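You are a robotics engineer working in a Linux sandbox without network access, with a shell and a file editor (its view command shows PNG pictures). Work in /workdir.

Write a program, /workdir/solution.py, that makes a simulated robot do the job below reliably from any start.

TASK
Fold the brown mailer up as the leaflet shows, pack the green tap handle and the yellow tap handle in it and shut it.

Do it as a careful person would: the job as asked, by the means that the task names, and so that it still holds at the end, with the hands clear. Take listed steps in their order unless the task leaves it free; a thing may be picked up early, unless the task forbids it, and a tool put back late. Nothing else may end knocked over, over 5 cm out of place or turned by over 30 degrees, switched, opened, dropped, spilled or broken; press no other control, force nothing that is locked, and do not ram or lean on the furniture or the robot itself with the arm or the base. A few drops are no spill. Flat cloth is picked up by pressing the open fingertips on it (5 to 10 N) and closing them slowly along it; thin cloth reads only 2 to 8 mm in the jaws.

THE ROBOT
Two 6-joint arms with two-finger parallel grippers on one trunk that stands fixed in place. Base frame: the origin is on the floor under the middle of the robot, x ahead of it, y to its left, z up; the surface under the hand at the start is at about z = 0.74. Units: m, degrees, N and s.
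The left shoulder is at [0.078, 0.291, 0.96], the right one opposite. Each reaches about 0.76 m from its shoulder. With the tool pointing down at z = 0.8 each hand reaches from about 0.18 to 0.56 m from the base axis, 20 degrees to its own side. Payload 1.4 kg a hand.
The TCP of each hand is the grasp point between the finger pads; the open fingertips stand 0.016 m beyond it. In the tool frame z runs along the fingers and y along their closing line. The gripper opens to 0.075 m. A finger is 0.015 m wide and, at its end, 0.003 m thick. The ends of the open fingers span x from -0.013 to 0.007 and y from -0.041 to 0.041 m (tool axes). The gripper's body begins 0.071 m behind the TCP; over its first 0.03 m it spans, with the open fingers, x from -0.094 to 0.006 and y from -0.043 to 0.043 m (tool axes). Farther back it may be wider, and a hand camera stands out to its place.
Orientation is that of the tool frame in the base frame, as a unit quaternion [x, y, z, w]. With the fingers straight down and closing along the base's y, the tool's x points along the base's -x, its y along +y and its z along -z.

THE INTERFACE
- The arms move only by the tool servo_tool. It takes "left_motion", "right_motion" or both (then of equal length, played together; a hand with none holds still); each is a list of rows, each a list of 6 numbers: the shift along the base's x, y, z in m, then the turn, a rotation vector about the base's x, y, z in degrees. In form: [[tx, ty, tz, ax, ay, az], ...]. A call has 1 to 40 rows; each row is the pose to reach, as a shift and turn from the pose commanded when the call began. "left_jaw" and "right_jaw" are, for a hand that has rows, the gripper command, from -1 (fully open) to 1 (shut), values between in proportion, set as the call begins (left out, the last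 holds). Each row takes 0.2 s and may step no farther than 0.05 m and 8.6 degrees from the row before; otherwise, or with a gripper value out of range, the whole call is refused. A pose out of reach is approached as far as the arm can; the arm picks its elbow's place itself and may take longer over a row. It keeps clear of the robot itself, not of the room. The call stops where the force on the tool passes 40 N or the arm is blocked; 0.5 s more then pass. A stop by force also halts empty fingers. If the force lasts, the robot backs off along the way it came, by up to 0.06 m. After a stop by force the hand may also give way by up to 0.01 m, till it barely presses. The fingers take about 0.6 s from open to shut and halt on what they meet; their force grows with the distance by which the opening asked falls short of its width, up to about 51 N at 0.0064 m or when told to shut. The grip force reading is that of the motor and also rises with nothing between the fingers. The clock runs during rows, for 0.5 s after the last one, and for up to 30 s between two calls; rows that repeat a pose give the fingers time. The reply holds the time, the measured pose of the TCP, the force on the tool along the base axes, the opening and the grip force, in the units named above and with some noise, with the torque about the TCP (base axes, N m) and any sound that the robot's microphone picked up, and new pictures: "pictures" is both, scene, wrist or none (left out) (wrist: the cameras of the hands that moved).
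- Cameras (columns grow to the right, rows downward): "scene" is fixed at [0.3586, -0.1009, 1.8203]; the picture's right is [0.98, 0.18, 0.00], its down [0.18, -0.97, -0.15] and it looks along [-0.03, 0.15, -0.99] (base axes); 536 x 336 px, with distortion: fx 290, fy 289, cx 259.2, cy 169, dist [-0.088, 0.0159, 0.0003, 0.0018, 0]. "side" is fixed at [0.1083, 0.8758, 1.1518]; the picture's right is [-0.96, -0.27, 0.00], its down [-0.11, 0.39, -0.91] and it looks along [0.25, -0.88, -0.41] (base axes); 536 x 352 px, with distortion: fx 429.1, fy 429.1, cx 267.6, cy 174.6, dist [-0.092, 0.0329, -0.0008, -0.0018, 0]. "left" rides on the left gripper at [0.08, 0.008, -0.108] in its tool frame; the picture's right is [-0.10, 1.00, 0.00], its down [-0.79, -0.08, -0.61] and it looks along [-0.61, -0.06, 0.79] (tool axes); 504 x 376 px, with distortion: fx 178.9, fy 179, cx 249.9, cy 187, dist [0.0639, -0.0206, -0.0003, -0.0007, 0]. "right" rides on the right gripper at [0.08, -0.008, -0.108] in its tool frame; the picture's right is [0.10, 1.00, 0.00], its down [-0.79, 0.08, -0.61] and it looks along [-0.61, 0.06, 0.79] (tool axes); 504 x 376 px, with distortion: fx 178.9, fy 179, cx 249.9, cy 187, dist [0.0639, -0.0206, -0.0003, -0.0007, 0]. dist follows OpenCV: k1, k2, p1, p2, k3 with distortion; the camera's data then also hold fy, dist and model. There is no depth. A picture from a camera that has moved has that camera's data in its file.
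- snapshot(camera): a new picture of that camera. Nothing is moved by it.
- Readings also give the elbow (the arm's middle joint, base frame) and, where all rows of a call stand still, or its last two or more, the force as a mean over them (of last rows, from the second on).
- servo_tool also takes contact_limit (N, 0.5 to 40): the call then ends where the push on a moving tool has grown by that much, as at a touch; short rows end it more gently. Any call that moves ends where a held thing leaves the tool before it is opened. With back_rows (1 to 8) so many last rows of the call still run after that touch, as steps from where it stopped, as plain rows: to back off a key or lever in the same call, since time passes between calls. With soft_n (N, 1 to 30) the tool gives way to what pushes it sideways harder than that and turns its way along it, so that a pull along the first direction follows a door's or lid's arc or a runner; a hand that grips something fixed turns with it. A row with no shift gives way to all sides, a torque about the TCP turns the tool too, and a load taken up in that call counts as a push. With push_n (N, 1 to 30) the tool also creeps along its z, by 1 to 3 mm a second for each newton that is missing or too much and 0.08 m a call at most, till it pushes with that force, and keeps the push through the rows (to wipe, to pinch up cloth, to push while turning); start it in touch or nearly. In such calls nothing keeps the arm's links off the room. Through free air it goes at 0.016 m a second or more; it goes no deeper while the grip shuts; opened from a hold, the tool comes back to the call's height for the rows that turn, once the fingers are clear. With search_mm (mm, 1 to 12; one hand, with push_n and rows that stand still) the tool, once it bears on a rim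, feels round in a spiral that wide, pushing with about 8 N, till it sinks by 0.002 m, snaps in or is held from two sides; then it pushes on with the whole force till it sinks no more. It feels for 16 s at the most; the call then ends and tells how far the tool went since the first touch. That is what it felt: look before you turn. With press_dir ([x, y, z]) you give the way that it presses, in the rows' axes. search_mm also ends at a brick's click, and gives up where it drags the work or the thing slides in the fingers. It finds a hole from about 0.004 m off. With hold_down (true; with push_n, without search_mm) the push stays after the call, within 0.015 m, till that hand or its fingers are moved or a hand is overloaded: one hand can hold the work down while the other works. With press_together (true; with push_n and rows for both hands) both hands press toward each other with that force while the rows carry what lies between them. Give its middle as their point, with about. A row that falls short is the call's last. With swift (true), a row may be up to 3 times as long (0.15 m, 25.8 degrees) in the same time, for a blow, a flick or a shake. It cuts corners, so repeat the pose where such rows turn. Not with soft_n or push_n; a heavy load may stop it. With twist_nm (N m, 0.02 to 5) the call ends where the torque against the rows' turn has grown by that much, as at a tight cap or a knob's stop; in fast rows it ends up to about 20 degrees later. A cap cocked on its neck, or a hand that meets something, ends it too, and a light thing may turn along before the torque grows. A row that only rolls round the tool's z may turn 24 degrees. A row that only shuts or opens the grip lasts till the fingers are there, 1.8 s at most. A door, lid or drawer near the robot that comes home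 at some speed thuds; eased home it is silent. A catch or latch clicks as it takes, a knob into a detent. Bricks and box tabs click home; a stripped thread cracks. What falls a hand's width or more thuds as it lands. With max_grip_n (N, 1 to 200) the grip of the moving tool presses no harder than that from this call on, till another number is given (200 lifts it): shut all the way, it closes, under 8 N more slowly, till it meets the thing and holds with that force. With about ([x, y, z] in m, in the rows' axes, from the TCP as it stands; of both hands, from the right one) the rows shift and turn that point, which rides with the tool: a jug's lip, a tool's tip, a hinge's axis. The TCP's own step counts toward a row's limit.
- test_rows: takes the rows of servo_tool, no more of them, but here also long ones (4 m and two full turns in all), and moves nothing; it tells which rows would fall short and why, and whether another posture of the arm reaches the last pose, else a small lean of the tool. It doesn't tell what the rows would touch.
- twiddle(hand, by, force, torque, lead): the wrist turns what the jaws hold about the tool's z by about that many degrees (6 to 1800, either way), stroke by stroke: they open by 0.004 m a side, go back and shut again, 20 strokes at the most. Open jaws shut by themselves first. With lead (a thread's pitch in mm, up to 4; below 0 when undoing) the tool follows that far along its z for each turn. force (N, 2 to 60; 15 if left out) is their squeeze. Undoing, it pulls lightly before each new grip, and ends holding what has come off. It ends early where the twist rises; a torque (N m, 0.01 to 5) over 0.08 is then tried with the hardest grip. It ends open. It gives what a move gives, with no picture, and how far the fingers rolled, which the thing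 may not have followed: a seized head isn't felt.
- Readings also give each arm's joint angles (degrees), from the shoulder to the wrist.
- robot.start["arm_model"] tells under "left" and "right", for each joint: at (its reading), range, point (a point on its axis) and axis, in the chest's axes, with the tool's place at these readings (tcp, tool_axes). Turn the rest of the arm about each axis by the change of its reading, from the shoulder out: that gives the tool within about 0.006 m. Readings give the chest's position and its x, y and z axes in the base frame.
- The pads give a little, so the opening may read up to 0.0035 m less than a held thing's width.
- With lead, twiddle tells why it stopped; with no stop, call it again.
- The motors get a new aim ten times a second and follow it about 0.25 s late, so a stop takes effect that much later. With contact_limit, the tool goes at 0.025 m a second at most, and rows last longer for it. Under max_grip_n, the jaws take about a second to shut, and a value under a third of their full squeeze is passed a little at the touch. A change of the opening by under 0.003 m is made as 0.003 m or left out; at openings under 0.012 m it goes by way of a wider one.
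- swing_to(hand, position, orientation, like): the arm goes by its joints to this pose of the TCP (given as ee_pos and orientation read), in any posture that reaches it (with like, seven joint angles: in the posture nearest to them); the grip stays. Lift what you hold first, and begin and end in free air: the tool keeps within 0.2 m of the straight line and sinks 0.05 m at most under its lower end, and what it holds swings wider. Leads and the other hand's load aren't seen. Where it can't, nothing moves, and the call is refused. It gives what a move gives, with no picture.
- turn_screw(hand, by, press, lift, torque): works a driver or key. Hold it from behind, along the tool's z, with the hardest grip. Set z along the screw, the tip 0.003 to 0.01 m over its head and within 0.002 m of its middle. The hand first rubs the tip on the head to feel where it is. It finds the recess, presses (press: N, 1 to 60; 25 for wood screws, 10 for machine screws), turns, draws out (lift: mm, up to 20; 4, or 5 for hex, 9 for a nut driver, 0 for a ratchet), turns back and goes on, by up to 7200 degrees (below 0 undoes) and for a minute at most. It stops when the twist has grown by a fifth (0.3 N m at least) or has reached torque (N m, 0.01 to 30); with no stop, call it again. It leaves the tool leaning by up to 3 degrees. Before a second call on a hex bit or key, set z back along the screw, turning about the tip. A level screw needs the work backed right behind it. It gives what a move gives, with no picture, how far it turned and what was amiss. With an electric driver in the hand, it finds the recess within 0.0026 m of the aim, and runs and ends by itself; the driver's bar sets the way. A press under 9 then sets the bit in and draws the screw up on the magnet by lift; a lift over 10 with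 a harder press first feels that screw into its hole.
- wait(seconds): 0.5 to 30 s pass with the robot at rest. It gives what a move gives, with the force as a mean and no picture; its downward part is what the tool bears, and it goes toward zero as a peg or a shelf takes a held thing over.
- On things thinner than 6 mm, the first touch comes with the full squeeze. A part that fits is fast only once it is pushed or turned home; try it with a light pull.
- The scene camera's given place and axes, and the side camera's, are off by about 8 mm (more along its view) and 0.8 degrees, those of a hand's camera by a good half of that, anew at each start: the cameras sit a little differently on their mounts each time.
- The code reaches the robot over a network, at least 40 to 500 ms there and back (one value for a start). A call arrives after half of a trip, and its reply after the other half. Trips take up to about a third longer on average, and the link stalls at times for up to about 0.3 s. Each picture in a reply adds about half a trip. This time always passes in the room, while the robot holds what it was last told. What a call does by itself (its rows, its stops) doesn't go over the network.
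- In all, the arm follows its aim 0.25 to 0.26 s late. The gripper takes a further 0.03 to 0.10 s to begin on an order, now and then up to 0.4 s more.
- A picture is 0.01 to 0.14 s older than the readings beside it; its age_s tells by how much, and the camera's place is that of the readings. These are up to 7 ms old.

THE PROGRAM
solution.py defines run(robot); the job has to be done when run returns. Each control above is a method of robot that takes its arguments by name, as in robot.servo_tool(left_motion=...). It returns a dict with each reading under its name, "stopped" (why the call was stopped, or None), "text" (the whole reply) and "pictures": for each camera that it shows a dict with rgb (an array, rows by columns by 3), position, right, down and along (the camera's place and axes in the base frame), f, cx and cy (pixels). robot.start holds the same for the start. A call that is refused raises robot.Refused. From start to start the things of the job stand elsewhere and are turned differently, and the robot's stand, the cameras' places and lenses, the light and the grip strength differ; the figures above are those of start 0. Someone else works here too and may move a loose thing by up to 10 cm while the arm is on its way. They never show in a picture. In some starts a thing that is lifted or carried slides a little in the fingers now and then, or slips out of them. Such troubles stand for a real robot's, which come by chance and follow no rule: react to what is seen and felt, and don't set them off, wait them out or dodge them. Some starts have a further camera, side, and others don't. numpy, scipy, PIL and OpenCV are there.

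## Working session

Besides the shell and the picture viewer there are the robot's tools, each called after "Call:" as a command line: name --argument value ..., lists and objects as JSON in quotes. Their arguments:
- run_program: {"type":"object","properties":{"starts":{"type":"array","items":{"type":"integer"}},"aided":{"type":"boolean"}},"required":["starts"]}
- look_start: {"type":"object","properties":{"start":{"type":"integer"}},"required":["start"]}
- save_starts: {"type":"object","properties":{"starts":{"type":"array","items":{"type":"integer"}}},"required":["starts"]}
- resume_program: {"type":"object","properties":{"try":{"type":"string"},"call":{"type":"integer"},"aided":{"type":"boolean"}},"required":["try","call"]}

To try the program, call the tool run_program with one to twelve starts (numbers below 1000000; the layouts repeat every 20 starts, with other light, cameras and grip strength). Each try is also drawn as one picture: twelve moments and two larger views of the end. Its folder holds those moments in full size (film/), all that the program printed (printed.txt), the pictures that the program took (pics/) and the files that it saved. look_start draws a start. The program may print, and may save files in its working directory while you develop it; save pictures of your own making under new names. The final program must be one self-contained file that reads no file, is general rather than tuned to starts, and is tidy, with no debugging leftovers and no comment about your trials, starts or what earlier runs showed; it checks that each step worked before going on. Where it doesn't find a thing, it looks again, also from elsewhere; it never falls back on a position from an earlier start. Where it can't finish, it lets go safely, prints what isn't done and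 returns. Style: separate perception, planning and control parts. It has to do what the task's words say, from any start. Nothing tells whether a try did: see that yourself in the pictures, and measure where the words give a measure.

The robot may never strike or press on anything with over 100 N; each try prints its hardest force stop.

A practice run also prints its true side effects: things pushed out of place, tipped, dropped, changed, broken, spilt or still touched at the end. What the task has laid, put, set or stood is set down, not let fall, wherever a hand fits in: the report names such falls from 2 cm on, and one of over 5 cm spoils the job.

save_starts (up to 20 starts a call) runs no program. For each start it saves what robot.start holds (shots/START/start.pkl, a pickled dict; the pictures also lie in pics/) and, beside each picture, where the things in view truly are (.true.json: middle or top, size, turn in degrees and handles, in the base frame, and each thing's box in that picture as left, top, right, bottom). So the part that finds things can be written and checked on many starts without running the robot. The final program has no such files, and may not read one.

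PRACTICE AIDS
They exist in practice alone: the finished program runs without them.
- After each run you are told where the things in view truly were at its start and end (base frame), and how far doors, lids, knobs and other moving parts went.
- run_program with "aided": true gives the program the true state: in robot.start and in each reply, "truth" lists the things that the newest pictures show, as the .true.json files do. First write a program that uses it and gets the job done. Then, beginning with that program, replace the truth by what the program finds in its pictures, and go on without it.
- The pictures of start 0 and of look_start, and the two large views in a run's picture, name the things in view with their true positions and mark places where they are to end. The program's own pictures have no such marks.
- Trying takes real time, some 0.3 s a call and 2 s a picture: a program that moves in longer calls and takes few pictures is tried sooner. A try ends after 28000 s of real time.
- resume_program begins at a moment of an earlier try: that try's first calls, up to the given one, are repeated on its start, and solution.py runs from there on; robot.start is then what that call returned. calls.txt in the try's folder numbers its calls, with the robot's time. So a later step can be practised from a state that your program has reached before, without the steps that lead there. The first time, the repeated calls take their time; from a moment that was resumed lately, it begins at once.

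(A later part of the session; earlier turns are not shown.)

```bash
cd /workdir; cat src/30_perception.py src/32_finding.py src/35_calibration.py
```

```text
# ======================================================================================
# Perception
# ======================================================================================

def ramp(values, low, high):
    return np.clip((values - low) / (high - low), 0, 1)


def colour_cast(rgb):
    """The tint of what is grey in a picture that shows more of the table than of the card."""
    rgb = np.asarray(rgb, np.float32) + 2
    grey = rgb.mean(axis=2, keepdims=True)
    tint = (rgb / grey)[((grey > 45) & (grey < 235))[..., 0]]
    warmth = tint[:, 0] - tint[:, 2]
    cast = np.median(tint[warmth <= np.median(warmth)], axis=0)
    for spread in (0.08, 0.05):
        cast = np.median(tint[np.abs(tint - cast).max(axis=1) < spread], axis=0)
    return cast


def camera_pose(picture):
    return pose(axes(picture["along"], picture["right"]), np.array(picture["position"]) * 1000)


class View:
    """One picture, with its lens and the pose (camera to base frame) at which it is taken to be."""

    def __init__(self, name, picture, cast):
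        self.name = name
        self.rgb = (np.asarray(picture["rgb"], np.float32) + 2) / cast
        self.focal = np.array([picture["f"], picture.get("fy", picture["f"])])
        self.centre = np.array([picture["cx"], picture["cy"]])
        self.dist = np.array(picture.get("dist", np.zeros(5)), float)
        self.pose = self.given = camera_pose(picture)
        self.grey = self.rgb.mean(axis=2)
        self.red_over_blue = self.rgb[..., 0] - self.rgb[..., 2]
        red, green, blue = np.moveaxis(cv2.GaussianBlur(self.rgb, (0, 0), 0.7), 2, 0)
        self.warmth = (red - blue) / (red + blue + 10)
        self.greenness = (2 * green - red - blue) / (2 * green + red + blue + 20)
        self.clear = np.ones(self.grey.shape, np.uint8)
        self.joints = None
        self.opening = None

    def pixels(self, local):
        """Pixels of points given in the camera's frame."""
        xy = local[..., :2] / np.maximum(local[..., 2:], 1.0)
        x, y = xy[..., 0], xy[..., 1]
        r2 = np.minimum(x * x + y * y, 3.5)
        k1, k2, p1, p2, k3 = self.dist
        bent = xy * (1 + r2 * (k1 + r2 * (k2 + r2 * k3)))[..., None]
        bent += np.stack([2 * p1 * x * y + p2 * (r2 + 2 * x * x), p1 * (r2 + 2 * y * y) + 2 * p2 * x * y], -1)
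        return bent * self.focal + self.centre

    def project(self, points):
        return self.pixels(carry(inverse(self.pose), points))

    def read(self, image, points):
        """An image's values where these points show; 0 for those that don't."""
        local = carry(inverse(self.pose), points)
        pixels = self.pixels(local).astype(np.float32).reshape(len(points), -1, 2)
        values = cv2.remap((image * self.clear).astype(np.float32), pixels, None, cv2.INTER_LINEAR)
        return values.reshape(local.shape[:-1]) * (local[..., 2] > 30)

    def hide(self, parts, margin=3):
        """Leaves out of account what these convex parts cover."""
        for part in parts:
            local = carry(inverse(self.pose), part)
            local = local[local[:, 2] > 30]
            if len(local) > 2:
                hull = cv2.convexHull(np.int32(np.round(self.pixels(local))))
                cv2.fillConvexPoly(self.clear, hull, 0)
                cv2.polylines(self.clear, [hull], True, 0, 2 * margin)

    @cached_property
    def slopes(self):
        """The gradients of the card's colour and of the grey, as shares of the brightness thereabouts."""
        bright = cv2.GaussianBlur(self.grey, (0, 0), 1.5) + 15
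        return np.dstack([np.gradient(cv2.GaussianBlur(image, (0, 0), 0.7), axis=axis) / bright
                          for image in (self.red_over_blue, self.grey) for axis in (1, 0)])

    @property
    def card(self):
        """1 where the picture has the card's colour, -1 where it has not."""
        return 2 * ramp(self.warmth, 0.1, 0.24) - 1


def sample(image, pixels):
    return map_coordinates(image, [pixels[..., 1], pixels[..., 0]], order=1, cval=np.nan)


def strongest(response, offsets):
    """Offset, to a fraction of a step, and height of the peak in each row."""
    response = np.nan_to_num(response)
    rows = np.arange(len(response))
    k = response[:, 1:-1].argmax(axis=1) + 1
    a, b, c = response[rows, k - 1], response[rows, k], response[rows, k + 1]
    shift = np.clip(0.5 * (a - c) / np.minimum(a - 2 * b + c, -1e-9), -1, 1)
    return offsets[k] + shift * (offsets[1] - offsets[0]), b, k


def image_normals(view, local, along, outward):
    """Pixels of edge points given in the camera's frame, and the edges' outward normals there."""
    uv = view.pixels(local)
    normals = unit((view.pixels(local + along) - uv)[:, ::-1] * [1, -1])
    return uv, normals * np.sign(((view.pixels(local + outward) - uv) * normals).sum(axis=1))[:, None]


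def blank_outline(spacing=4.0):
    """Points on the top face's outline of the flat blank, with outward normals; slits are left out."""
    points, normals = [], []
    for _, _, _, outline in PANELS.values():
        corners = np.array([c[:2] for c in outline], float)
        turn = np.sign(cv2.contourArea(corners.astype(np.float32), oriented=True))
        for a, b, (_, _, cut) in zip(corners, np.roll(corners, -1, axis=0), outline):
            length = np.linalg.norm(b - a)
            if cut and length > 5:
                count = max(1, int(length / spacing))
                points += [a + (b - a) * (k + 0.5) / count for k in range(count)]
                normals += [turn * np.array([b[1] - a[1], a[0] - b[0]]) / length] * count
    points, normals = np.array(points), np.array(normals)
    free = panel_at(points + 4.5 * normals) < 0
    return np.c_[points[free], np.full(free.sum(), CARD)], np.c_[normals[free], np.zeros(free.sum())]


def panel_map():
    """The panels' numbers in the flat blank at a pixel a mm, its origin at MAP_ORIGIN; -1 off the blank."""
    numbers = np.full((2 * MAP_ORIGIN, 2 * MAP_ORIGIN), -1, np.int16)
    for number, (_, _, _, outline) in enumerate(PANELS.values()):
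        cv2.fillPoly(numbers, [np.int32(np.round([np.add(c[:2], MAP_ORIGIN) for c in outline]))], number)
    return numbers


def panel_at(points):
    ij = np.clip(points[..., :2] + MAP_ORIGIN + 0.5, 0, 2 * MAP_ORIGIN - 1).astype(int)
    return PANEL_MAP[ij[..., 1], ij[..., 0]]


MAP_ORIGIN = 320
PANEL_MAP = panel_map()
OUTLINE, OUTLINE_NORMALS = blank_outline()


def find_outline(view, blank_to_camera, reach):
    """Where the card's colour ends near each point of the flat blank's outline: points, pixels, normals."""
    local, turn = carry(blank_to_camera, OUTLINE), blank_to_camera[:3, :3].T
    uv, normals = image_normals(view, local, np.cross(OUTLINE_NORMALS, [0, 0, 1]) @ turn, OUTLINE_NORMALS @ turn)
    offsets = np.arange(-reach - 4, reach + 4.01, 0.5)
    line = uv[:, None] + normals[:, None] * offsets[:, None]
    warmth, grey = sample(view.red_over_blue, line), sample(view.grey, line)
    fall = -gaussian_filter1d(np.nan_to_num(warmth), 2, axis=1, order=1)[:, 7:-7]
    offset, strength, k = strongest(fall, offsets[7:-7])
    rows = np.arange(len(uv))
    inside, outside = grey[rows, k], grey[rows, k + 14]
    good = (strength > 0.016 * inside) & (outside > 0.55 * inside) & np.isfinite(grey).all(axis=1) & (local[:, 2] > 30)
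    good &= sample(view.clear.astype(np.float32), uv + normals * offset[:, None]) > 0.9
    if view.joints is not None:
        good &= uv[:, 1] < view.centre[1] + 70
    return OUTLINE[good], (uv + normals * offset[:, None])[good], normals[good]


SIGHT_PIVOT = np.array([0, 0, 150.0])
ARM_NOISE = np.array([0.25, 0.25, 0.25, 0.8, 0.8, 0.8])


def pose_error(t):
    """A small move in a camera's frame, as a turn about and a shift of a point near the fingertips."""
    return np.r_[rotation_vector(t), carry(t, SIGHT_PIVOT) - SIGHT_PIVOT]


def align_blank(view, blank_to_camera, reaches=(14, 8, 4, 2, 2)):
    """The flat blank's pose in a camera's frame, from a guess; its weight, and how many edge points fit."""
    x = np.zeros(6)

    def moved(x):
        return pose(None, x[3:]) @ turn_about(SIGHT_PIVOT, x[:3]) @ blank_to_camera

    for reach in reaches:
        points, pixels, normals = find_outline(view, moved(x), reach)
        fit = least_squares(lambda x: np.r_[((view.pixels(carry(moved(x), points)) - pixels) * normals).sum(axis=1),
                                            x[:3] / 12, x[3:] / 33], x, loss="cauchy", f_scale=reach / 6)
        x = fit.x
    covariance = np.linalg.inv(fit.jac.T @ fit.jac + 1e-4 * np.eye(6)) + np.diag(ARM_NOISE ** 2)
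    return moved(x), np.linalg.inv(np.linalg.cholesky(covariance)), int((np.abs(fit.fun[:-6]) < 0.8).sum())


FINGER_EDGES = (((7, 2.6, 13), (7, 4.85, 0), (0, 1, 0)), ((7, 4.8, 0), (7, 6.3, -9), (0, 1, 0)),
                ((7, 7.5, -13), (7, 19.6, -42), (0, 1, 0)), ((-6.8, 0.3, 15.8), (-30.6, 0.3, -17.4), (0, -1, 0)))


def finger_edges(opening):
    """Points, directions and outward normals of the fingers' outlines as the hand's camera sees them."""
    points, along, outward = [], [], []
    for s in (1, -1):
        flip = np.array([1, s, 1])
        for a, b, out in FINGER_EDGES:
            a, b = ((np.array(p) + [0, opening / 2, 0]) * flip for p in (a, b))
            for share in np.linspace(0.05, 0.95, 8):
                points.append(a + (b - a) * share)
                along.append(unit(b - a))
                outward.append(np.array(out) * flip)
    return np.array(points), np.array(along), np.array(outward, float)


def find_fingers(views, mount):
    """How far a hand's camera sits from its given place, from the outline of the fingers in its pictures."""
    view = views[0]
    bright = np.log(np.max([v.rgb.max(axis=2) for v in views], axis=0) + 10)
    points, along, outward = finger_edges(np.median([v.opening for v in views]))
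    shift = np.zeros(3)
    for reach in (12, 8, 4, 2):
        to_camera = inverse(pose(None, shift) @ mount)
        turn = to_camera[:3, :3].T
        uv, normals = image_normals(view, carry(to_camera, points), along @ turn, outward @ turn)
        offsets = np.arange(-reach - 3, reach + 3.01, 0.5)
        profile = np.exp(sample(bright, uv[:, None] + normals[:, None] * offsets[:, None]))
        offset, _, _ = strongest(gaussian_filter1d(profile, 2, axis=1, order=1)[:, 5:-5], offsets[5:-5])
        pixels = uv + normals * offset[:, None]
        fit = least_squares(lambda x: np.r_[((view.pixels(carry(inverse(pose(None, x) @ mount), points)) - pixels)
                                             * normals).sum(axis=1), x / 10], shift, loss="cauchy", f_scale=reach / 5)
        shift = fit.x
    return shift


def spread_out(places, points):
    """A thing's points for many places (x, y, yaw) of it on the table."""
    c, s = cos(places[:, 2:]), sin(places[:, 2:])
    x, y, z = points.T
    return np.stack(np.broadcast_arrays(places[:, :1] + c * x - s * y, places[:, 1:2] + s * x + c * y, TABLE_Z + z), -1)


def match(patterns, guess, spans, steps):
    """The place (x, y, yaw) on the table at which a thing's patterns score best, and that score.

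    A pattern is a view, an image of it, points of the thing and their weights.
    """
    def score(places):
        return sum(view.read(image, spread_out(places, points)) @ weights for view, image, points, weights in patterns)

    best, spans, steps = (np.array(a, float) for a in (guess, spans, steps))
    while True:
        ticks = [np.arange(-n, n + 1) * step for n, step in zip(np.round(spans / steps), steps)]
        grid = best + np.stack(np.meshgrid(*ticks), axis=-1).reshape(-1, 3)
        scores = np.concatenate([score(part) for part in np.array_split(grid, len(grid) // 500 + 1)])
        best = grid[scores.argmax()]
        if steps[0] < 0.8:
            return best, scores.max()
        spans, steps = 1.5 * steps, steps / 2


def contrast(inside, outside):
    """Points and weights that score 1 where an image is 1 at the first points and -1 at the others."""
    return np.vstack([inside, outside]), np.r_[np.full(len(inside), 0.5 / len(inside)),
                                               np.full(len(outside), -0.5 / len(outside))]


def find_blank(view, guess, spans):
    """The flat blank's place, roughly, and how well it fits there."""
    points = contrast((OUTLINE - 10 * OUTLINE_NORMALS)[::3], (OUTLINE + 10 * OUTLINE_NORMALS)[::3])
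    place, score = match([(view, view.card, *points)], guess, spans, (16, 16, 6))
    return planar(*place), score


def find_leaflet(view):
    """The leaflet's place, from its pale brown against the table's grey, and how well it fits there."""
    def rim(inset):
        half, up = LEAFLET_WIDTH / 2 - inset, np.linspace(inset, LEAFLET_LENGTH - 60, 12)
        return on_leaflet(np.vstack([lattice([inset], np.linspace(-half, half, 24)), lattice(up, [-half, half])]))

    brown = 2 * ramp(view.warmth, 0.025, 0.07) - 1
    points = contrast(np.vstack([rim(5), rim(15), rim(60)]), np.vstack([rim(-5), rim(-15)]))
    place, score = match([(view, brown, *points)], (680, 0, 0), (210, 320, 20), (14, 20, 5))
    return planar(*place), score


def handle_colours(view, colour):
    """Two images: how much each pixel has the colour of a handle's body, and how much that of its label."""
    if colour == "green":
        cool = 1 - ramp(np.abs(view.warmth), 0.12, 0.2)
        return ramp(view.greenness, 0.012, 0.04) * cool, ramp(-view.greenness, 0.015, 0.05) * cool
    return ramp(view.greenness, 0.02, 0.05) * ramp(view.warmth, 0.04, 0.1), ramp(-view.warmth, 0.03, 0.11)


def handle_face():
    """Points of a handle's top, measured from the label's middle: those of the body, and those of the label."""
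    points = lattice(np.arange(-59.5, 74, 3.0), np.arange(-16.5, 17, 3.0))
    points = points[np.abs(points[:, 1]) < np.interp(points[:, 0], *HANDLE_PROFILE.T)]
    points = at_height(points, HANDLE_TOP) - LABEL_MIDDLE
    label = (np.abs(points[:, :2]) < (34, 14)).all(axis=1)
    return points[~label], points[label]


LABEL_MIDDLE = np.array([35.0, 0, 0])
HANDLE_FACE = handle_face()
TABLE_GRID = at_height(lattice(np.arange(150, 800, 6.0), np.arange(-720, 640, 6.0)), TABLE_Z + HANDLE_TOP)


def find_handle(view, colour, near=None, within=160.0):
    """A handle's place, anywhere or near a point, and how well it fits there."""
    body, label = handle_colours(view, colour)
    patterns = [(view, image, points, np.full(len(points), 0.5 / len(points)))
                for image, points in zip((1.3 * body - 0.3 - label, label - body), HANDLE_FACE)]
    grid = TABLE_GRID if near is None else TABLE_GRID[np.linalg.norm(TABLE_GRID - near, axis=1) < within]
    labels = grid[view.read(label, grid) > 0.4]
    crowd = cKDTree(labels).query_ball_point(labels, 22, return_length=True)
    found = [((0, 0, 0), 0.0)]
    while len(labels) and len(found) < 6:
        middle = labels[crowd.argmax()]
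        found.append(match(patterns, (*middle[:2], 0), (18, 18, 180), (6, 6, 10)))
        others = np.linalg.norm(labels - middle, axis=1) > 45
        labels, crowd = labels[others], crowd[others]
    place, score = max(found, key=lambda item: item[1])
    return planar(*place) @ pose(None, -LABEL_MIDDLE), score


def fit_arms(arms, sightings, fingers, blank):
    """Joint offsets and camera mounts of both arms, and the blank's pose, from the hands' views of it.

    A sighting is a hand, its joint readings, the blank's pose in its camera and the weight of that pose.
    """
    spread = np.r_[np.tile(np.r_[[3.0] * 6, [4.0] * 3, [0.3] * 3], 2), [30.0] * 3]

    def unpack(x):
        parts = dict(zip(HANDS, (x[:12], x[12:24])))
        mounts = {hand: shifted(arms[hand].mount, p[6:9]) @ pose(rotation(p[9:])) for hand, p in parts.items()}
        return parts, mounts, blank @ planar(*x[24:], z=0)

    def residuals(x):
        parts, mounts, place = unpack(x)
        out = [x / spread] + [(parts[hand][6:9] - fingers[hand]) / 1.0 for hand in HANDS]
        for hand, joints, seen, weight in sightings:
            camera = arms[hand].chain.forward(joints + parts[hand][:6]) @ mounts[hand]
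            out.append(weight @ pose_error(inverse(camera) @ place @ inverse(seen)))
        return np.concatenate(out)

    fit = least_squares(residuals, np.zeros(27), loss="soft_l1")
    fit = least_squares(residuals, fit.x, loss="cauchy", f_scale=2.0)
    parts, mounts, place = unpack(fit.x)
    misfits = np.sqrt((fit.fun[33:].reshape(-1, 6) ** 2).mean(axis=1))
    return {hand: p[:6] for hand, p in parts.items()}, mounts, place, misfits


def calibrate_arms(arms, views, blank):
    """Joint offsets and camera mounts of both arms, and the blank's pose, from each hand's views of it."""
    fingers = {hand: find_fingers(views[hand], arms[hand].mount) for hand in HANDS}
    looks = [(hand, view) for hand in HANDS for view in views[hand]]
    guesses = [inverse(view.pose) @ find_blank(view, place_of(blank), (80, 80, 12))[0] for _, view in looks]
    for reaches in ((14, 8, 4, 2, 2), (6, 3, 2, 2)):
        aligned = [align_blank(view, guess, reaches) for (_, view), guess in zip(looks, guesses)]
        sightings = [(hand, view.joints, seen, weight)
                     for (hand, view), (seen, weight, count) in zip(looks, aligned) if count > 60]
        offsets, mounts, blank, misfits = fit_arms(arms, sightings, fingers, blank)
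        guesses = [inverse(arms[hand].chain.forward(view.joints + offsets[hand]) @ mounts[hand]) @ blank
                   for hand, view in looks]
    for hand in HANDS:
        if sum(misfit < 2 for sighting, misfit in zip(sightings, misfits) if sighting[0] == hand) < 5:
            raise Trouble(f"the {hand} hand's camera does not make the blank out")
    return offsets, mounts, blank


def calibrate_fixed(view, blank):
    """A fixed camera's pose, from its view of the flat blank at a known place."""
    def camera(x):
        return pose(rotation(x[:3]) @ view.given[:3, :3], view.given[:3, 3] + x[3:])

    def residuals(x):
        off = ((view.pixels(carry(inverse(camera(x)) @ blank, points)) - pixels) * normals).sum(axis=1)
        return np.r_[0.3 * off, 0.3 * x[:3] / 0.8, 0.3 * x[3:] / 10]

    x, seen = np.zeros(6), inverse(view.pose) @ find_blank(view, place_of(blank), (64, 64, 12))[0]
    for reach in (3, 2, 2):
        points, pixels, normals = find_outline(view, seen, reach)
        x = least_squares(residuals, least_squares(residuals, x).x, loss="soft_l1", f_scale=0.2).x
        seen = inverse(camera(x)) @ blank
    return camera(x)
```

```bash
cd /workdir; cat src/37_tracking.py; sed -n 300,320p src/58_job.py; grep -n "project" dev/lib.py dev/aid.py | head
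```

```text
NAMES = list(PANELS)


def descends(name, ancestor):
    return name is not None and (name == ancestor or descends(PANELS[name][0], ancestor))


def panel_edges(spacing=5.0):
    """Points along the outlines of all panels in the flat blank: their panels' numbers, places and directions."""
    rows = []
    for number, (_, _, _, outline) in enumerate(PANELS.values()):
        corners = np.array([c[:2] for c in outline], np.float32)
        corners = corners[::int(np.sign(cv2.contourArea(corners, oriented=True)))]
        for a, b in zip(corners, np.roll(corners, -1, axis=0)):
            count = int(np.linalg.norm(b - a) / spacing)
            rows += [(number, *(a + (b - a) * (k + 0.5) / count), *unit(b - a)) for k in range(count)]
    rows = np.array(rows)
    return rows[:, 0].astype(int), at_height(rows[:, 1:3], CARD / 2), at_height(rows[:, 3:], 0.0)


RIDES = np.array([[descends(name, ancestor) for ancestor in NAMES] for name in NAMES])
EDGE_PANELS, EDGE_POINTS, EDGE_WAYS = panel_edges()


def first_hits(poses, rays):
    """The panel that each ray from a camera meets first (-1 for none), and after how many of its lengths."""
    origins = -np.einsum("kji,kj->ki", poses[:, :3, :3], poses[:, :3, 3])[:, None]
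    ways = rays @ poses[:, :3, :3]
    lengths = (CARD / 2 - origins[..., 2]) / (ways[..., 2] + 1e-9)
    met = panel_at(origins + lengths[..., None] * ways) == np.arange(len(poses))[:, None]
    lengths = np.where(met & (lengths > 0), lengths, np.inf)
    return np.where(np.isfinite(lengths.min(axis=0)), lengths.argmin(axis=0), -1), lengths.min(axis=0)


class Sketch:
    """The edges of some of the mailer's panels as they should show in a view."""

    def __init__(self, view, mailer, folds, shown):
        self.view = view
        self.poses = poses = mailer @ np.array(list(panel_poses(folds).values()))
        chosen = shown[EDGE_PANELS]
        panels = EDGE_PANELS[chosen]
        turns = poses[panels, :3, :3]
        points = np.einsum("nij,nj->ni", turns, EDGE_POINTS[chosen]) + poses[panels, :3, 3]
        ways = np.einsum("nij,nj->ni", turns, EDGE_WAYS[chosen])
        across = np.cross(unit(points), ways) * np.sign((points * turns[:, :, 2]).sum(axis=1, keepdims=True))
        outward, distances = -unit(across), np.linalg.norm(points, axis=1)
        points += turns[:, :, 2] * CARD / 2 * np.clip(4 * (outward * turns[:, :, 2]).sum(axis=1, keepdims=True), -1, 1)
        cover, lengths = first_hits(poses, points)
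        beyond, _ = first_hits(poses, points + outward * (2 + 1.5 * distances / view.focal[0])[:, None])
        alike = np.abs((poses[beyond, :3, 2] * turns[:, :, 2]).sum(axis=1)) > cos(15)
        pixels = view.pixels(points)
        keep = ((points[:, 2] > 0.5 * distances) & (np.linalg.norm(across, axis=1) > 0.3)
                & ((cover == panels) | (lengths > 1 - 4 / distances)) & ((beyond < 0) | ~alike)
                & (sample(view.clear.astype(np.float32), pixels) > 0.9))
        self.panels, self.points, self.outward = panels[keep], points[keep], outward[keep]
        self.pixels, self.normals = image_normals(view, self.points, ways[keep], self.outward)
        self.outermost = beyond[keep] < 0
        self.scale = np.abs(((view.pixels(self.points + self.outward) - self.pixels) * self.normals).sum(axis=1))

    def sharpness(self, offsets):
        """How clearly the picture has an edge so many pixels beside each point."""
        line = self.pixels[:, None] + self.normals[:, None] * offsets[..., None]
        slopes = cv2.remap(self.view.slopes, line.astype(np.float32), None, cv2.INTER_LINEAR)
        colour, shade = np.moveaxis((slopes.reshape(*line.shape, 2) * self.normals[:, None, None]).sum(axis=3), 2, 0)
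        return np.where(self.outermost[:, None], -colour / 0.05, np.abs(shade) / 0.06)

    def score(self):
        """Above 0 as far as the picture has these edges, below 0 as far as it has not."""
        if not len(self.points):
            return 0.0
        sharpness = self.sharpness(np.maximum(self.scale, 0.7)[:, None] * [-1, 0, 1]).max(axis=1)
        return (np.clip(sharpness, 0, 1) - 0.5) @ (np.minimum(self.scale, 0.7) * np.where(self.outermost, 1, 0.6))

    def offsets(self, reach):
        """How many mm outside of each point the picture's edge is, and the weight of that."""
        steps = np.linspace(-1, 1, 21)
        span = np.maximum(reach * self.scale, 1.5)
        share, height, k = strongest(self.sharpness(span[:, None] * steps) * (1 - 0.4 * steps ** 2), steps)
        weight = ramp(height, 0.3, 0.9) * (np.abs(share) < 0.85) * np.where(self.outermost, 1, 0.4)
        return share * span / self.scale, weight / (1.5 ** 2 + (0.8 / self.scale) ** 2)


CREASES = [(np.array([*point, CARD / 2]), np.array([*axis, 0.0])) for _, point, axis, _ in list(PANELS.values())[1:]]
ALL_PANELS = np.ones(len(NAMES), bool)
SIGHT_NOISE = np.array([0.6, 0.6, 0.6, 1.2, 1.2, 1.2])


def twist(point, axis):
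    """The turn and the shift that a degree about an axis through this point makes."""
    return np.radians(np.r_[axis, np.cross(point, axis)])


FOLD_RANGES = {"front": (-3, 104), "back": (-3, 104), "lid": (-75, 98), "tuck": (-15, 120), "ear": (-20, 110),
               "wing": (-15, 130), "outer": (-3, 98), "top": (-6, 102), "inner": (-9, 112)}


class Tracker:
    """Fits the mailer's place and folds to some views of it, and allows for small errors of the hands' cameras."""

    def __init__(self, views, place, folds, locked):
        self.views = views
        self.prior = np.r_[place_of(place), [folds[name] for name in NAMES[1:]], np.zeros(6 * len(views))]
        self.x = self.prior.copy()
        self.spread = np.r_[30, 30, 10, np.where(np.isin(NAMES[1:], list(locked)), 0.01, 4.0),
                            np.concatenate([SIGHT_NOISE * (0.1 if v.joints is None else 1) for v in views])]
        self.errors = np.arange(2 + len(NAMES), len(self.x)).reshape(-1, 6)

    @property
    def place(self):
        return planar(*self.x[:3])

    @property
    def folds(self):
        return dict(zip(NAMES[1:], self.x[3:]))

    def sketches(self, shown):
        return [Sketch(view, pose(None, error[3:]) @ turn_about(SIGHT_PIVOT, error[:3]) @ inverse(view.pose) @ self.place,
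                       self.folds, shown) for view, error in zip(self.views, self.x[self.errors])]

    def score(self, shown):
        return sum(sketch.score() for sketch in self.sketches(shown))

    def jacobian(self, sketch, errors):
        """How far each edge point moves outward for a mm or a degree of each unknown."""
        mailer, turn = sketch.poses[0], inverse(sketch.view.pose)[:3, :3]
        twists = np.zeros((len(self.x), 6))
        twists[:2, 3:], twists[2] = turn.T[:2], twist(mailer[:3, 3], turn[:, 2])
        twists[3:2 + len(NAMES)] = [twist(carry(t, point), t[:3, :3] @ axis)
                                    for t, (point, axis) in zip(sketch.poses[1:], CREASES)]
        twists[errors] = np.vstack([[twist(SIGHT_PIVOT, axis) for axis in np.eye(3)], np.eye(6)[3:]])
        jacobian = np.c_[np.cross(sketch.points, sketch.outward), sketch.outward] @ twists.T
        jacobian[:, 2:2 + len(NAMES)] *= RIDES[sketch.panels]
        return jacobian

    def refine(self, reaches, shown):
        """Draws the edges of these panels to the nearest ones in the pictures, within so many mm."""
        for reach in reaches:
            parts = [(self.jacobian(sketch, errors), *sketch.offsets(reach))
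                     for sketch, errors in zip(self.sketches(shown), self.errors) if len(sketch.points)]
            if not parts:
                return
            jacobian, offsets, weights = map(np.concatenate, zip(*parts))
            step = np.zeros(len(self.x))
            for tolerance in (reach, reach / 2, reach / 3, reach / 3):
                trust = jacobian.T * weights / (1 + ((offsets - jacobian @ step) / max(tolerance, 1.5)) ** 2) / 3
                step = np.linalg.solve(trust @ jacobian + np.diag(self.spread ** -2.0),
                                       trust @ offsets + (self.prior - self.x) / self.spread ** 2)
            self.x += step

    def seek(self, spans):
        """Goes to the place round about at which the card's colour fills the mailer's outline best."""
        patterns = []
        for sketch in self.sketches(ALL_PANELS):
            points, outward = sketch.points[sketch.outermost][::3], sketch.outward[sketch.outermost][::3]
            if len(points) > 5:
                points, weights = contrast(*(carry(inverse(sketch.poses[0]), points + way * outward) for way in (-9, 9)))
                patterns.append((sketch.view, sketch.view.card, points, weights * len(points)))
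        if patterns:
            self.x[:3] = match(patterns, self.x[:3], spans, (12, 12, 5))[0]

    def scan(self, name):
        """Sets a fold to the angle at which the pictures have the most of the edges that turn with it."""
        k, angles, scores = 2 + NAMES.index(name), np.arange(*FOLD_RANGES[name.split()[-1]], 2.5), []
        for self.x[k] in angles:
            scores.append(self.score(RIDES[:, k - 2]) - 3 * min(abs(self.x[k] - self.prior[k]) / 20, 1))
        self.x[k], self.spread[k] = angles[np.argmax(scores)], 20.0
        self.prior[k] = self.x[k]


def track(views, place, folds, doubtful, locked):
    """The mailer's place and folds, and how well they fit. Doubtful folds may stand at any angle."""
    doubtful = [name for name in NAMES if name in doubtful and name not in locked]
    shown = np.array([name not in locked or not name.endswith(("ear", "inner")) for name in NAMES])
    sure = shown & ~RIDES[:, np.isin(NAMES, doubtful) & (len(doubtful) < 4)].any(axis=1)
    near, far = (Tracker(views, place, folds, locked) for _ in range(2))
    far.seek((110, 110, 30))
    for tracker in (near, far):
        tracker.refine((10, 6, 4), sure)
    tracker = max(near, far, key=lambda t: t.score(sure))
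    for name in doubtful:
        tracker.scan(name)
    tracker.refine((6, 4, 3), shown)
    return tracker.place, tracker.folds, tracker.score(shown)
        (out, _, spin), point, _, _ = HOLDS["floor's front"]
        for lean in (2, -12):
            self.go(holder, [touching((out, lean, spin), point, force=14)], spin=3)
        self.go(worker, back, speed=6)
        self.withdraw(worker, (15, 10, 0), (22, 80, 10), speed=10)
        self.look_out(holder)
        self.survey(worker, {"back": 78, "lid": -40})
        self.require("back", 62)

    def raise_front_wall(self):
        worker, holder = "right", "left"
        self.slide(self.box_goal(), leeway=1.0)
        self.hold(holder, "floor's back")
        self.survey(worker)
        behind, over, back = front_wall_moves(self.folds["front"])
        self.approach(worker, shifted(behind.pose, (0, 30, 70)), 0)
        self.go(worker, [behind], free=True)
        self.follow(worker, over)
        self.go(worker, back, speed=8)
        self.withdraw(worker, (0, 10, 50))
        self.look_out(holder)
dev/lib.py:33:        for p in (v.project(w)+0.5)*scale-0.5: cv2.circle(im,(int(round(p[0])),int(round(p[1]))),0,(255,255,0))
```

```bash
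cd /workdir; cat runs/*/log.txt 2>/dev/null | grep -E "STOP|REACH" | sed -E 's/[0-9.]+/N/g; s/left hand|right hand/H/' | cut -c1-110 | sort | uniq -c | sort -rn | head -20; cat runs/*/log.txt | grep -E "^CRASH" | sort | uniq -c; ls v | head -50; grep -n "\.name" /tmp/p.py
```

```text
     65   STOP stopped in row N (H): the held thing left the tool; the commanded pose is now the measured 
     15   STOP stopped in row N (H): the held thing left the tool; the commanded pose is now the measured o
      9   STOP stopped in row N (H): the force on the tool passed its limit at N N (the readings are from
      6   REACH ['H out of reach, approached as far as the arm can: row N (row N: the arm would meet the other arm; sh
      3   STOP stopped in row N (H): the force on the tool passed its limit at N N (the readings are from 
      2   STOP stopped in row N (H): the arm was blocked; the commanded pose is now the measured one
      1   STOP stopped in row N (H): the arm was blocked (forearm on something outside); the commanded pose
      1   REACH ['H out of reach, approached as far as the arm can: row N (row N: joint N at its end (N is at the shou
      1   REACH ["H out of reach, approached as far as the arm can: row N (row N: the arm can't take that pose from th
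      1 CRASH 0 TypeError("'NoneType' object is not subscriptable")
a.png
all.png
b.png
left.png
s.png
scene.png
side.png
412:        self.name = name
1546:        self.name = name
1555:        coarse = np.array(reply[f"{self.name}_joint angles"])[JOINTS]
1556:        fine = self.nominal.solve(read_pose(reply, self.name), coarse)
1558:        self.opening = reply[f"{self.name}_gripper_width"] * 1000
1559:        self.force = np.array(reply[f"{self.name}_wrist_force"])
1588:                raise Unreachable(f"the {self.name} arm cannot reach a pose that it needs")
```

```bash
cd /workdir; awk 'length>120{print FILENAME":"FNR": "$0}' src/*.py; cat dev/ed.py; sed -n 25,36p dev/lib.py
```

```text
src/37_tracking.py:118:         return [Sketch(view, pose(None, error[3:]) @ turn_about(SIGHT_PIVOT, error[:3]) @ inverse(view.pose) @ self.place,
src/37_tracking.py:157:                 points, weights = contrast(*(carry(inverse(sketch.poses[0]), points + way * outward) for way in (-9, 9)))
src/47_moves.py:39:                   (np.clip(place[0, 3] + 30, 340, 450), np.clip(place[1, 3], -60, 60) + 170 * SIDE[hand], TABLE_Z + 175))
src/47_moves.py:50:          "floor's front": ((30, -20, 90), (-32, -10, CARD), 18, 0), "floor's back": ((25, -5, 90), (24, 20, CARD), 18, 0),
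src/47_moves.py:59:     return [[placed(rotation([0, 0, np.degrees(np.arctan2(y, x))]) @ leaning(0, -lean, spin), point) for point in points]
src/47_moves.py:60:             for lean in sorted(range(-28, 50, 7), key=abs) if outward * sin(lean) < 0.15 for spin in (90 * SIDE[hand], -90 * SIDE[hand])]
src/47_moves.py:184:         return pushing("left outer", {"left outer": outer}, (self.scoop_x, OUTER_Y + height), (56, -12, 0), force, clear)
src/47_moves.py:262:         return pushing(f"left {wall} ear", {wall: angle + 4 * cos(ear), f"left {wall} ear": ear}, spot, lean, force, clear)
src/47_moves.py:324:     return behind_wing(np.interp(wing, (0, 25, 60, 90, 145), (lid, 8, 6, 0, -7)), wing, min(1 + wing / 40, 3.0) + harder,
src/47_moves.py:385:             for x, pitch in ((12, 0), (12, -12), (12, 12), (12, -24), (12, -34), (36, -12), (36, -34)) for flip in (0, 180)]
src/55_bench.py:32:         self.go(hand, [tool, drawn_back(tool, back)] + [shifted(drawn_back(tool, back), s) for s in shifts], speed=speed)
src/58_job.py:112:             np.abs(carry(self.handles[colour], HANDLE_POINTS)[:, :2] - berths(HANDLES[colour])[0][-1][:2, 3]) < (110, 45))
src/58_job.py:160:             self.rig.follow({hand: path[2:-1] + [Step(path[-2].pose, path[0].push)] * 4 for hand, path in paths.items()},
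src/58_job.py:170:         """The blank is to lie short of the leaflet and clear of the trunk, with all that is pressed down on the table."""
src/58_job.py:185:             return np.array([things.query(points, distance_upper_bound=99)[0].min() - 32, points[:, 0].min() - edge + 45])
src/58_job.py:190:                                                       sorted(HANDS, key=lambda hand: -SIDE[hand] * points[:, 1].mean())):
src/58_job.py:191:                 self.place = self.search("the mailer", HANDS, lambda view: find_blank(view, place_of(end), (96, 96, 42)), 0.2)
src/58_job.py:273:             self.go(worker, swinging(grasp, FRONT_X, range(5, 71, 5), 1.5) + swinging(grasp, FRONT_X, range(65, 29, -5)),
src/58_job.py:294:         under, up, down, over, back = back_wall_moves(np.clip(self.folds["back"] + 0.65 * self.folds["lid"] - 2, 18, 30))
src/58_job.py:461:         self.locked |= {name for name in BOX if name.startswith((hand, *(("front", "back") if hand == "right" else ())))}
src/58_job.py:568:         self.follow(worker, [clasping(angle, *key[1:])[1] for angle in (49, 51, 53, 55, 57, 59, 61, 63, 64, 64)], most=4)
def sub(p,*pairs):
    p='/workdir/'+p;s=open(p).read()
    for a,b in pairs:
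        assert a in s,(p,a)
        s=s.replace(a,b)
    open(p,'w').write(s)
def cut(p,a,b,new):
    p='/workdir/'+p;s=open(p).read();i=s.index(a);j=s.index(b,i) if b else len(s)
    open(p,'w').write(s[:i]+new+s[j:])
    if isinstance(x,(list,tuple)): return type(x)(unplain(v) for v in x)
    return x
def overlay(v,M,folds={},scale=1):
    im=cv2.resize(np.uint8(np.clip(v.rgb[...,::-1],0,255)*(0.7+0.3*v.clear[...,None])),None,fx=scale,fy=scale,interpolation=cv2.INTER_CUBIC)
    for k,t in panel_poses(folds).items():
        c=np.array([[*p[:2],CARD/2] for p in PANELS[k][3]]);c=np.vstack([c,c[:1]])
        pts=np.vstack([np.linspace(a,b,max(2,int(np.linalg.norm(a-b)/3))) for a,b in zip(c,c[1:])])
        w=carry(M@t,pts);w=w[carry(inverse(v.pose),w)[:,2]>20]
        for p in (v.project(w)+0.5)*scale-0.5: cv2.circle(im,(int(round(p[0])),int(round(p[1]))),0,(255,255,0))
    return im
```

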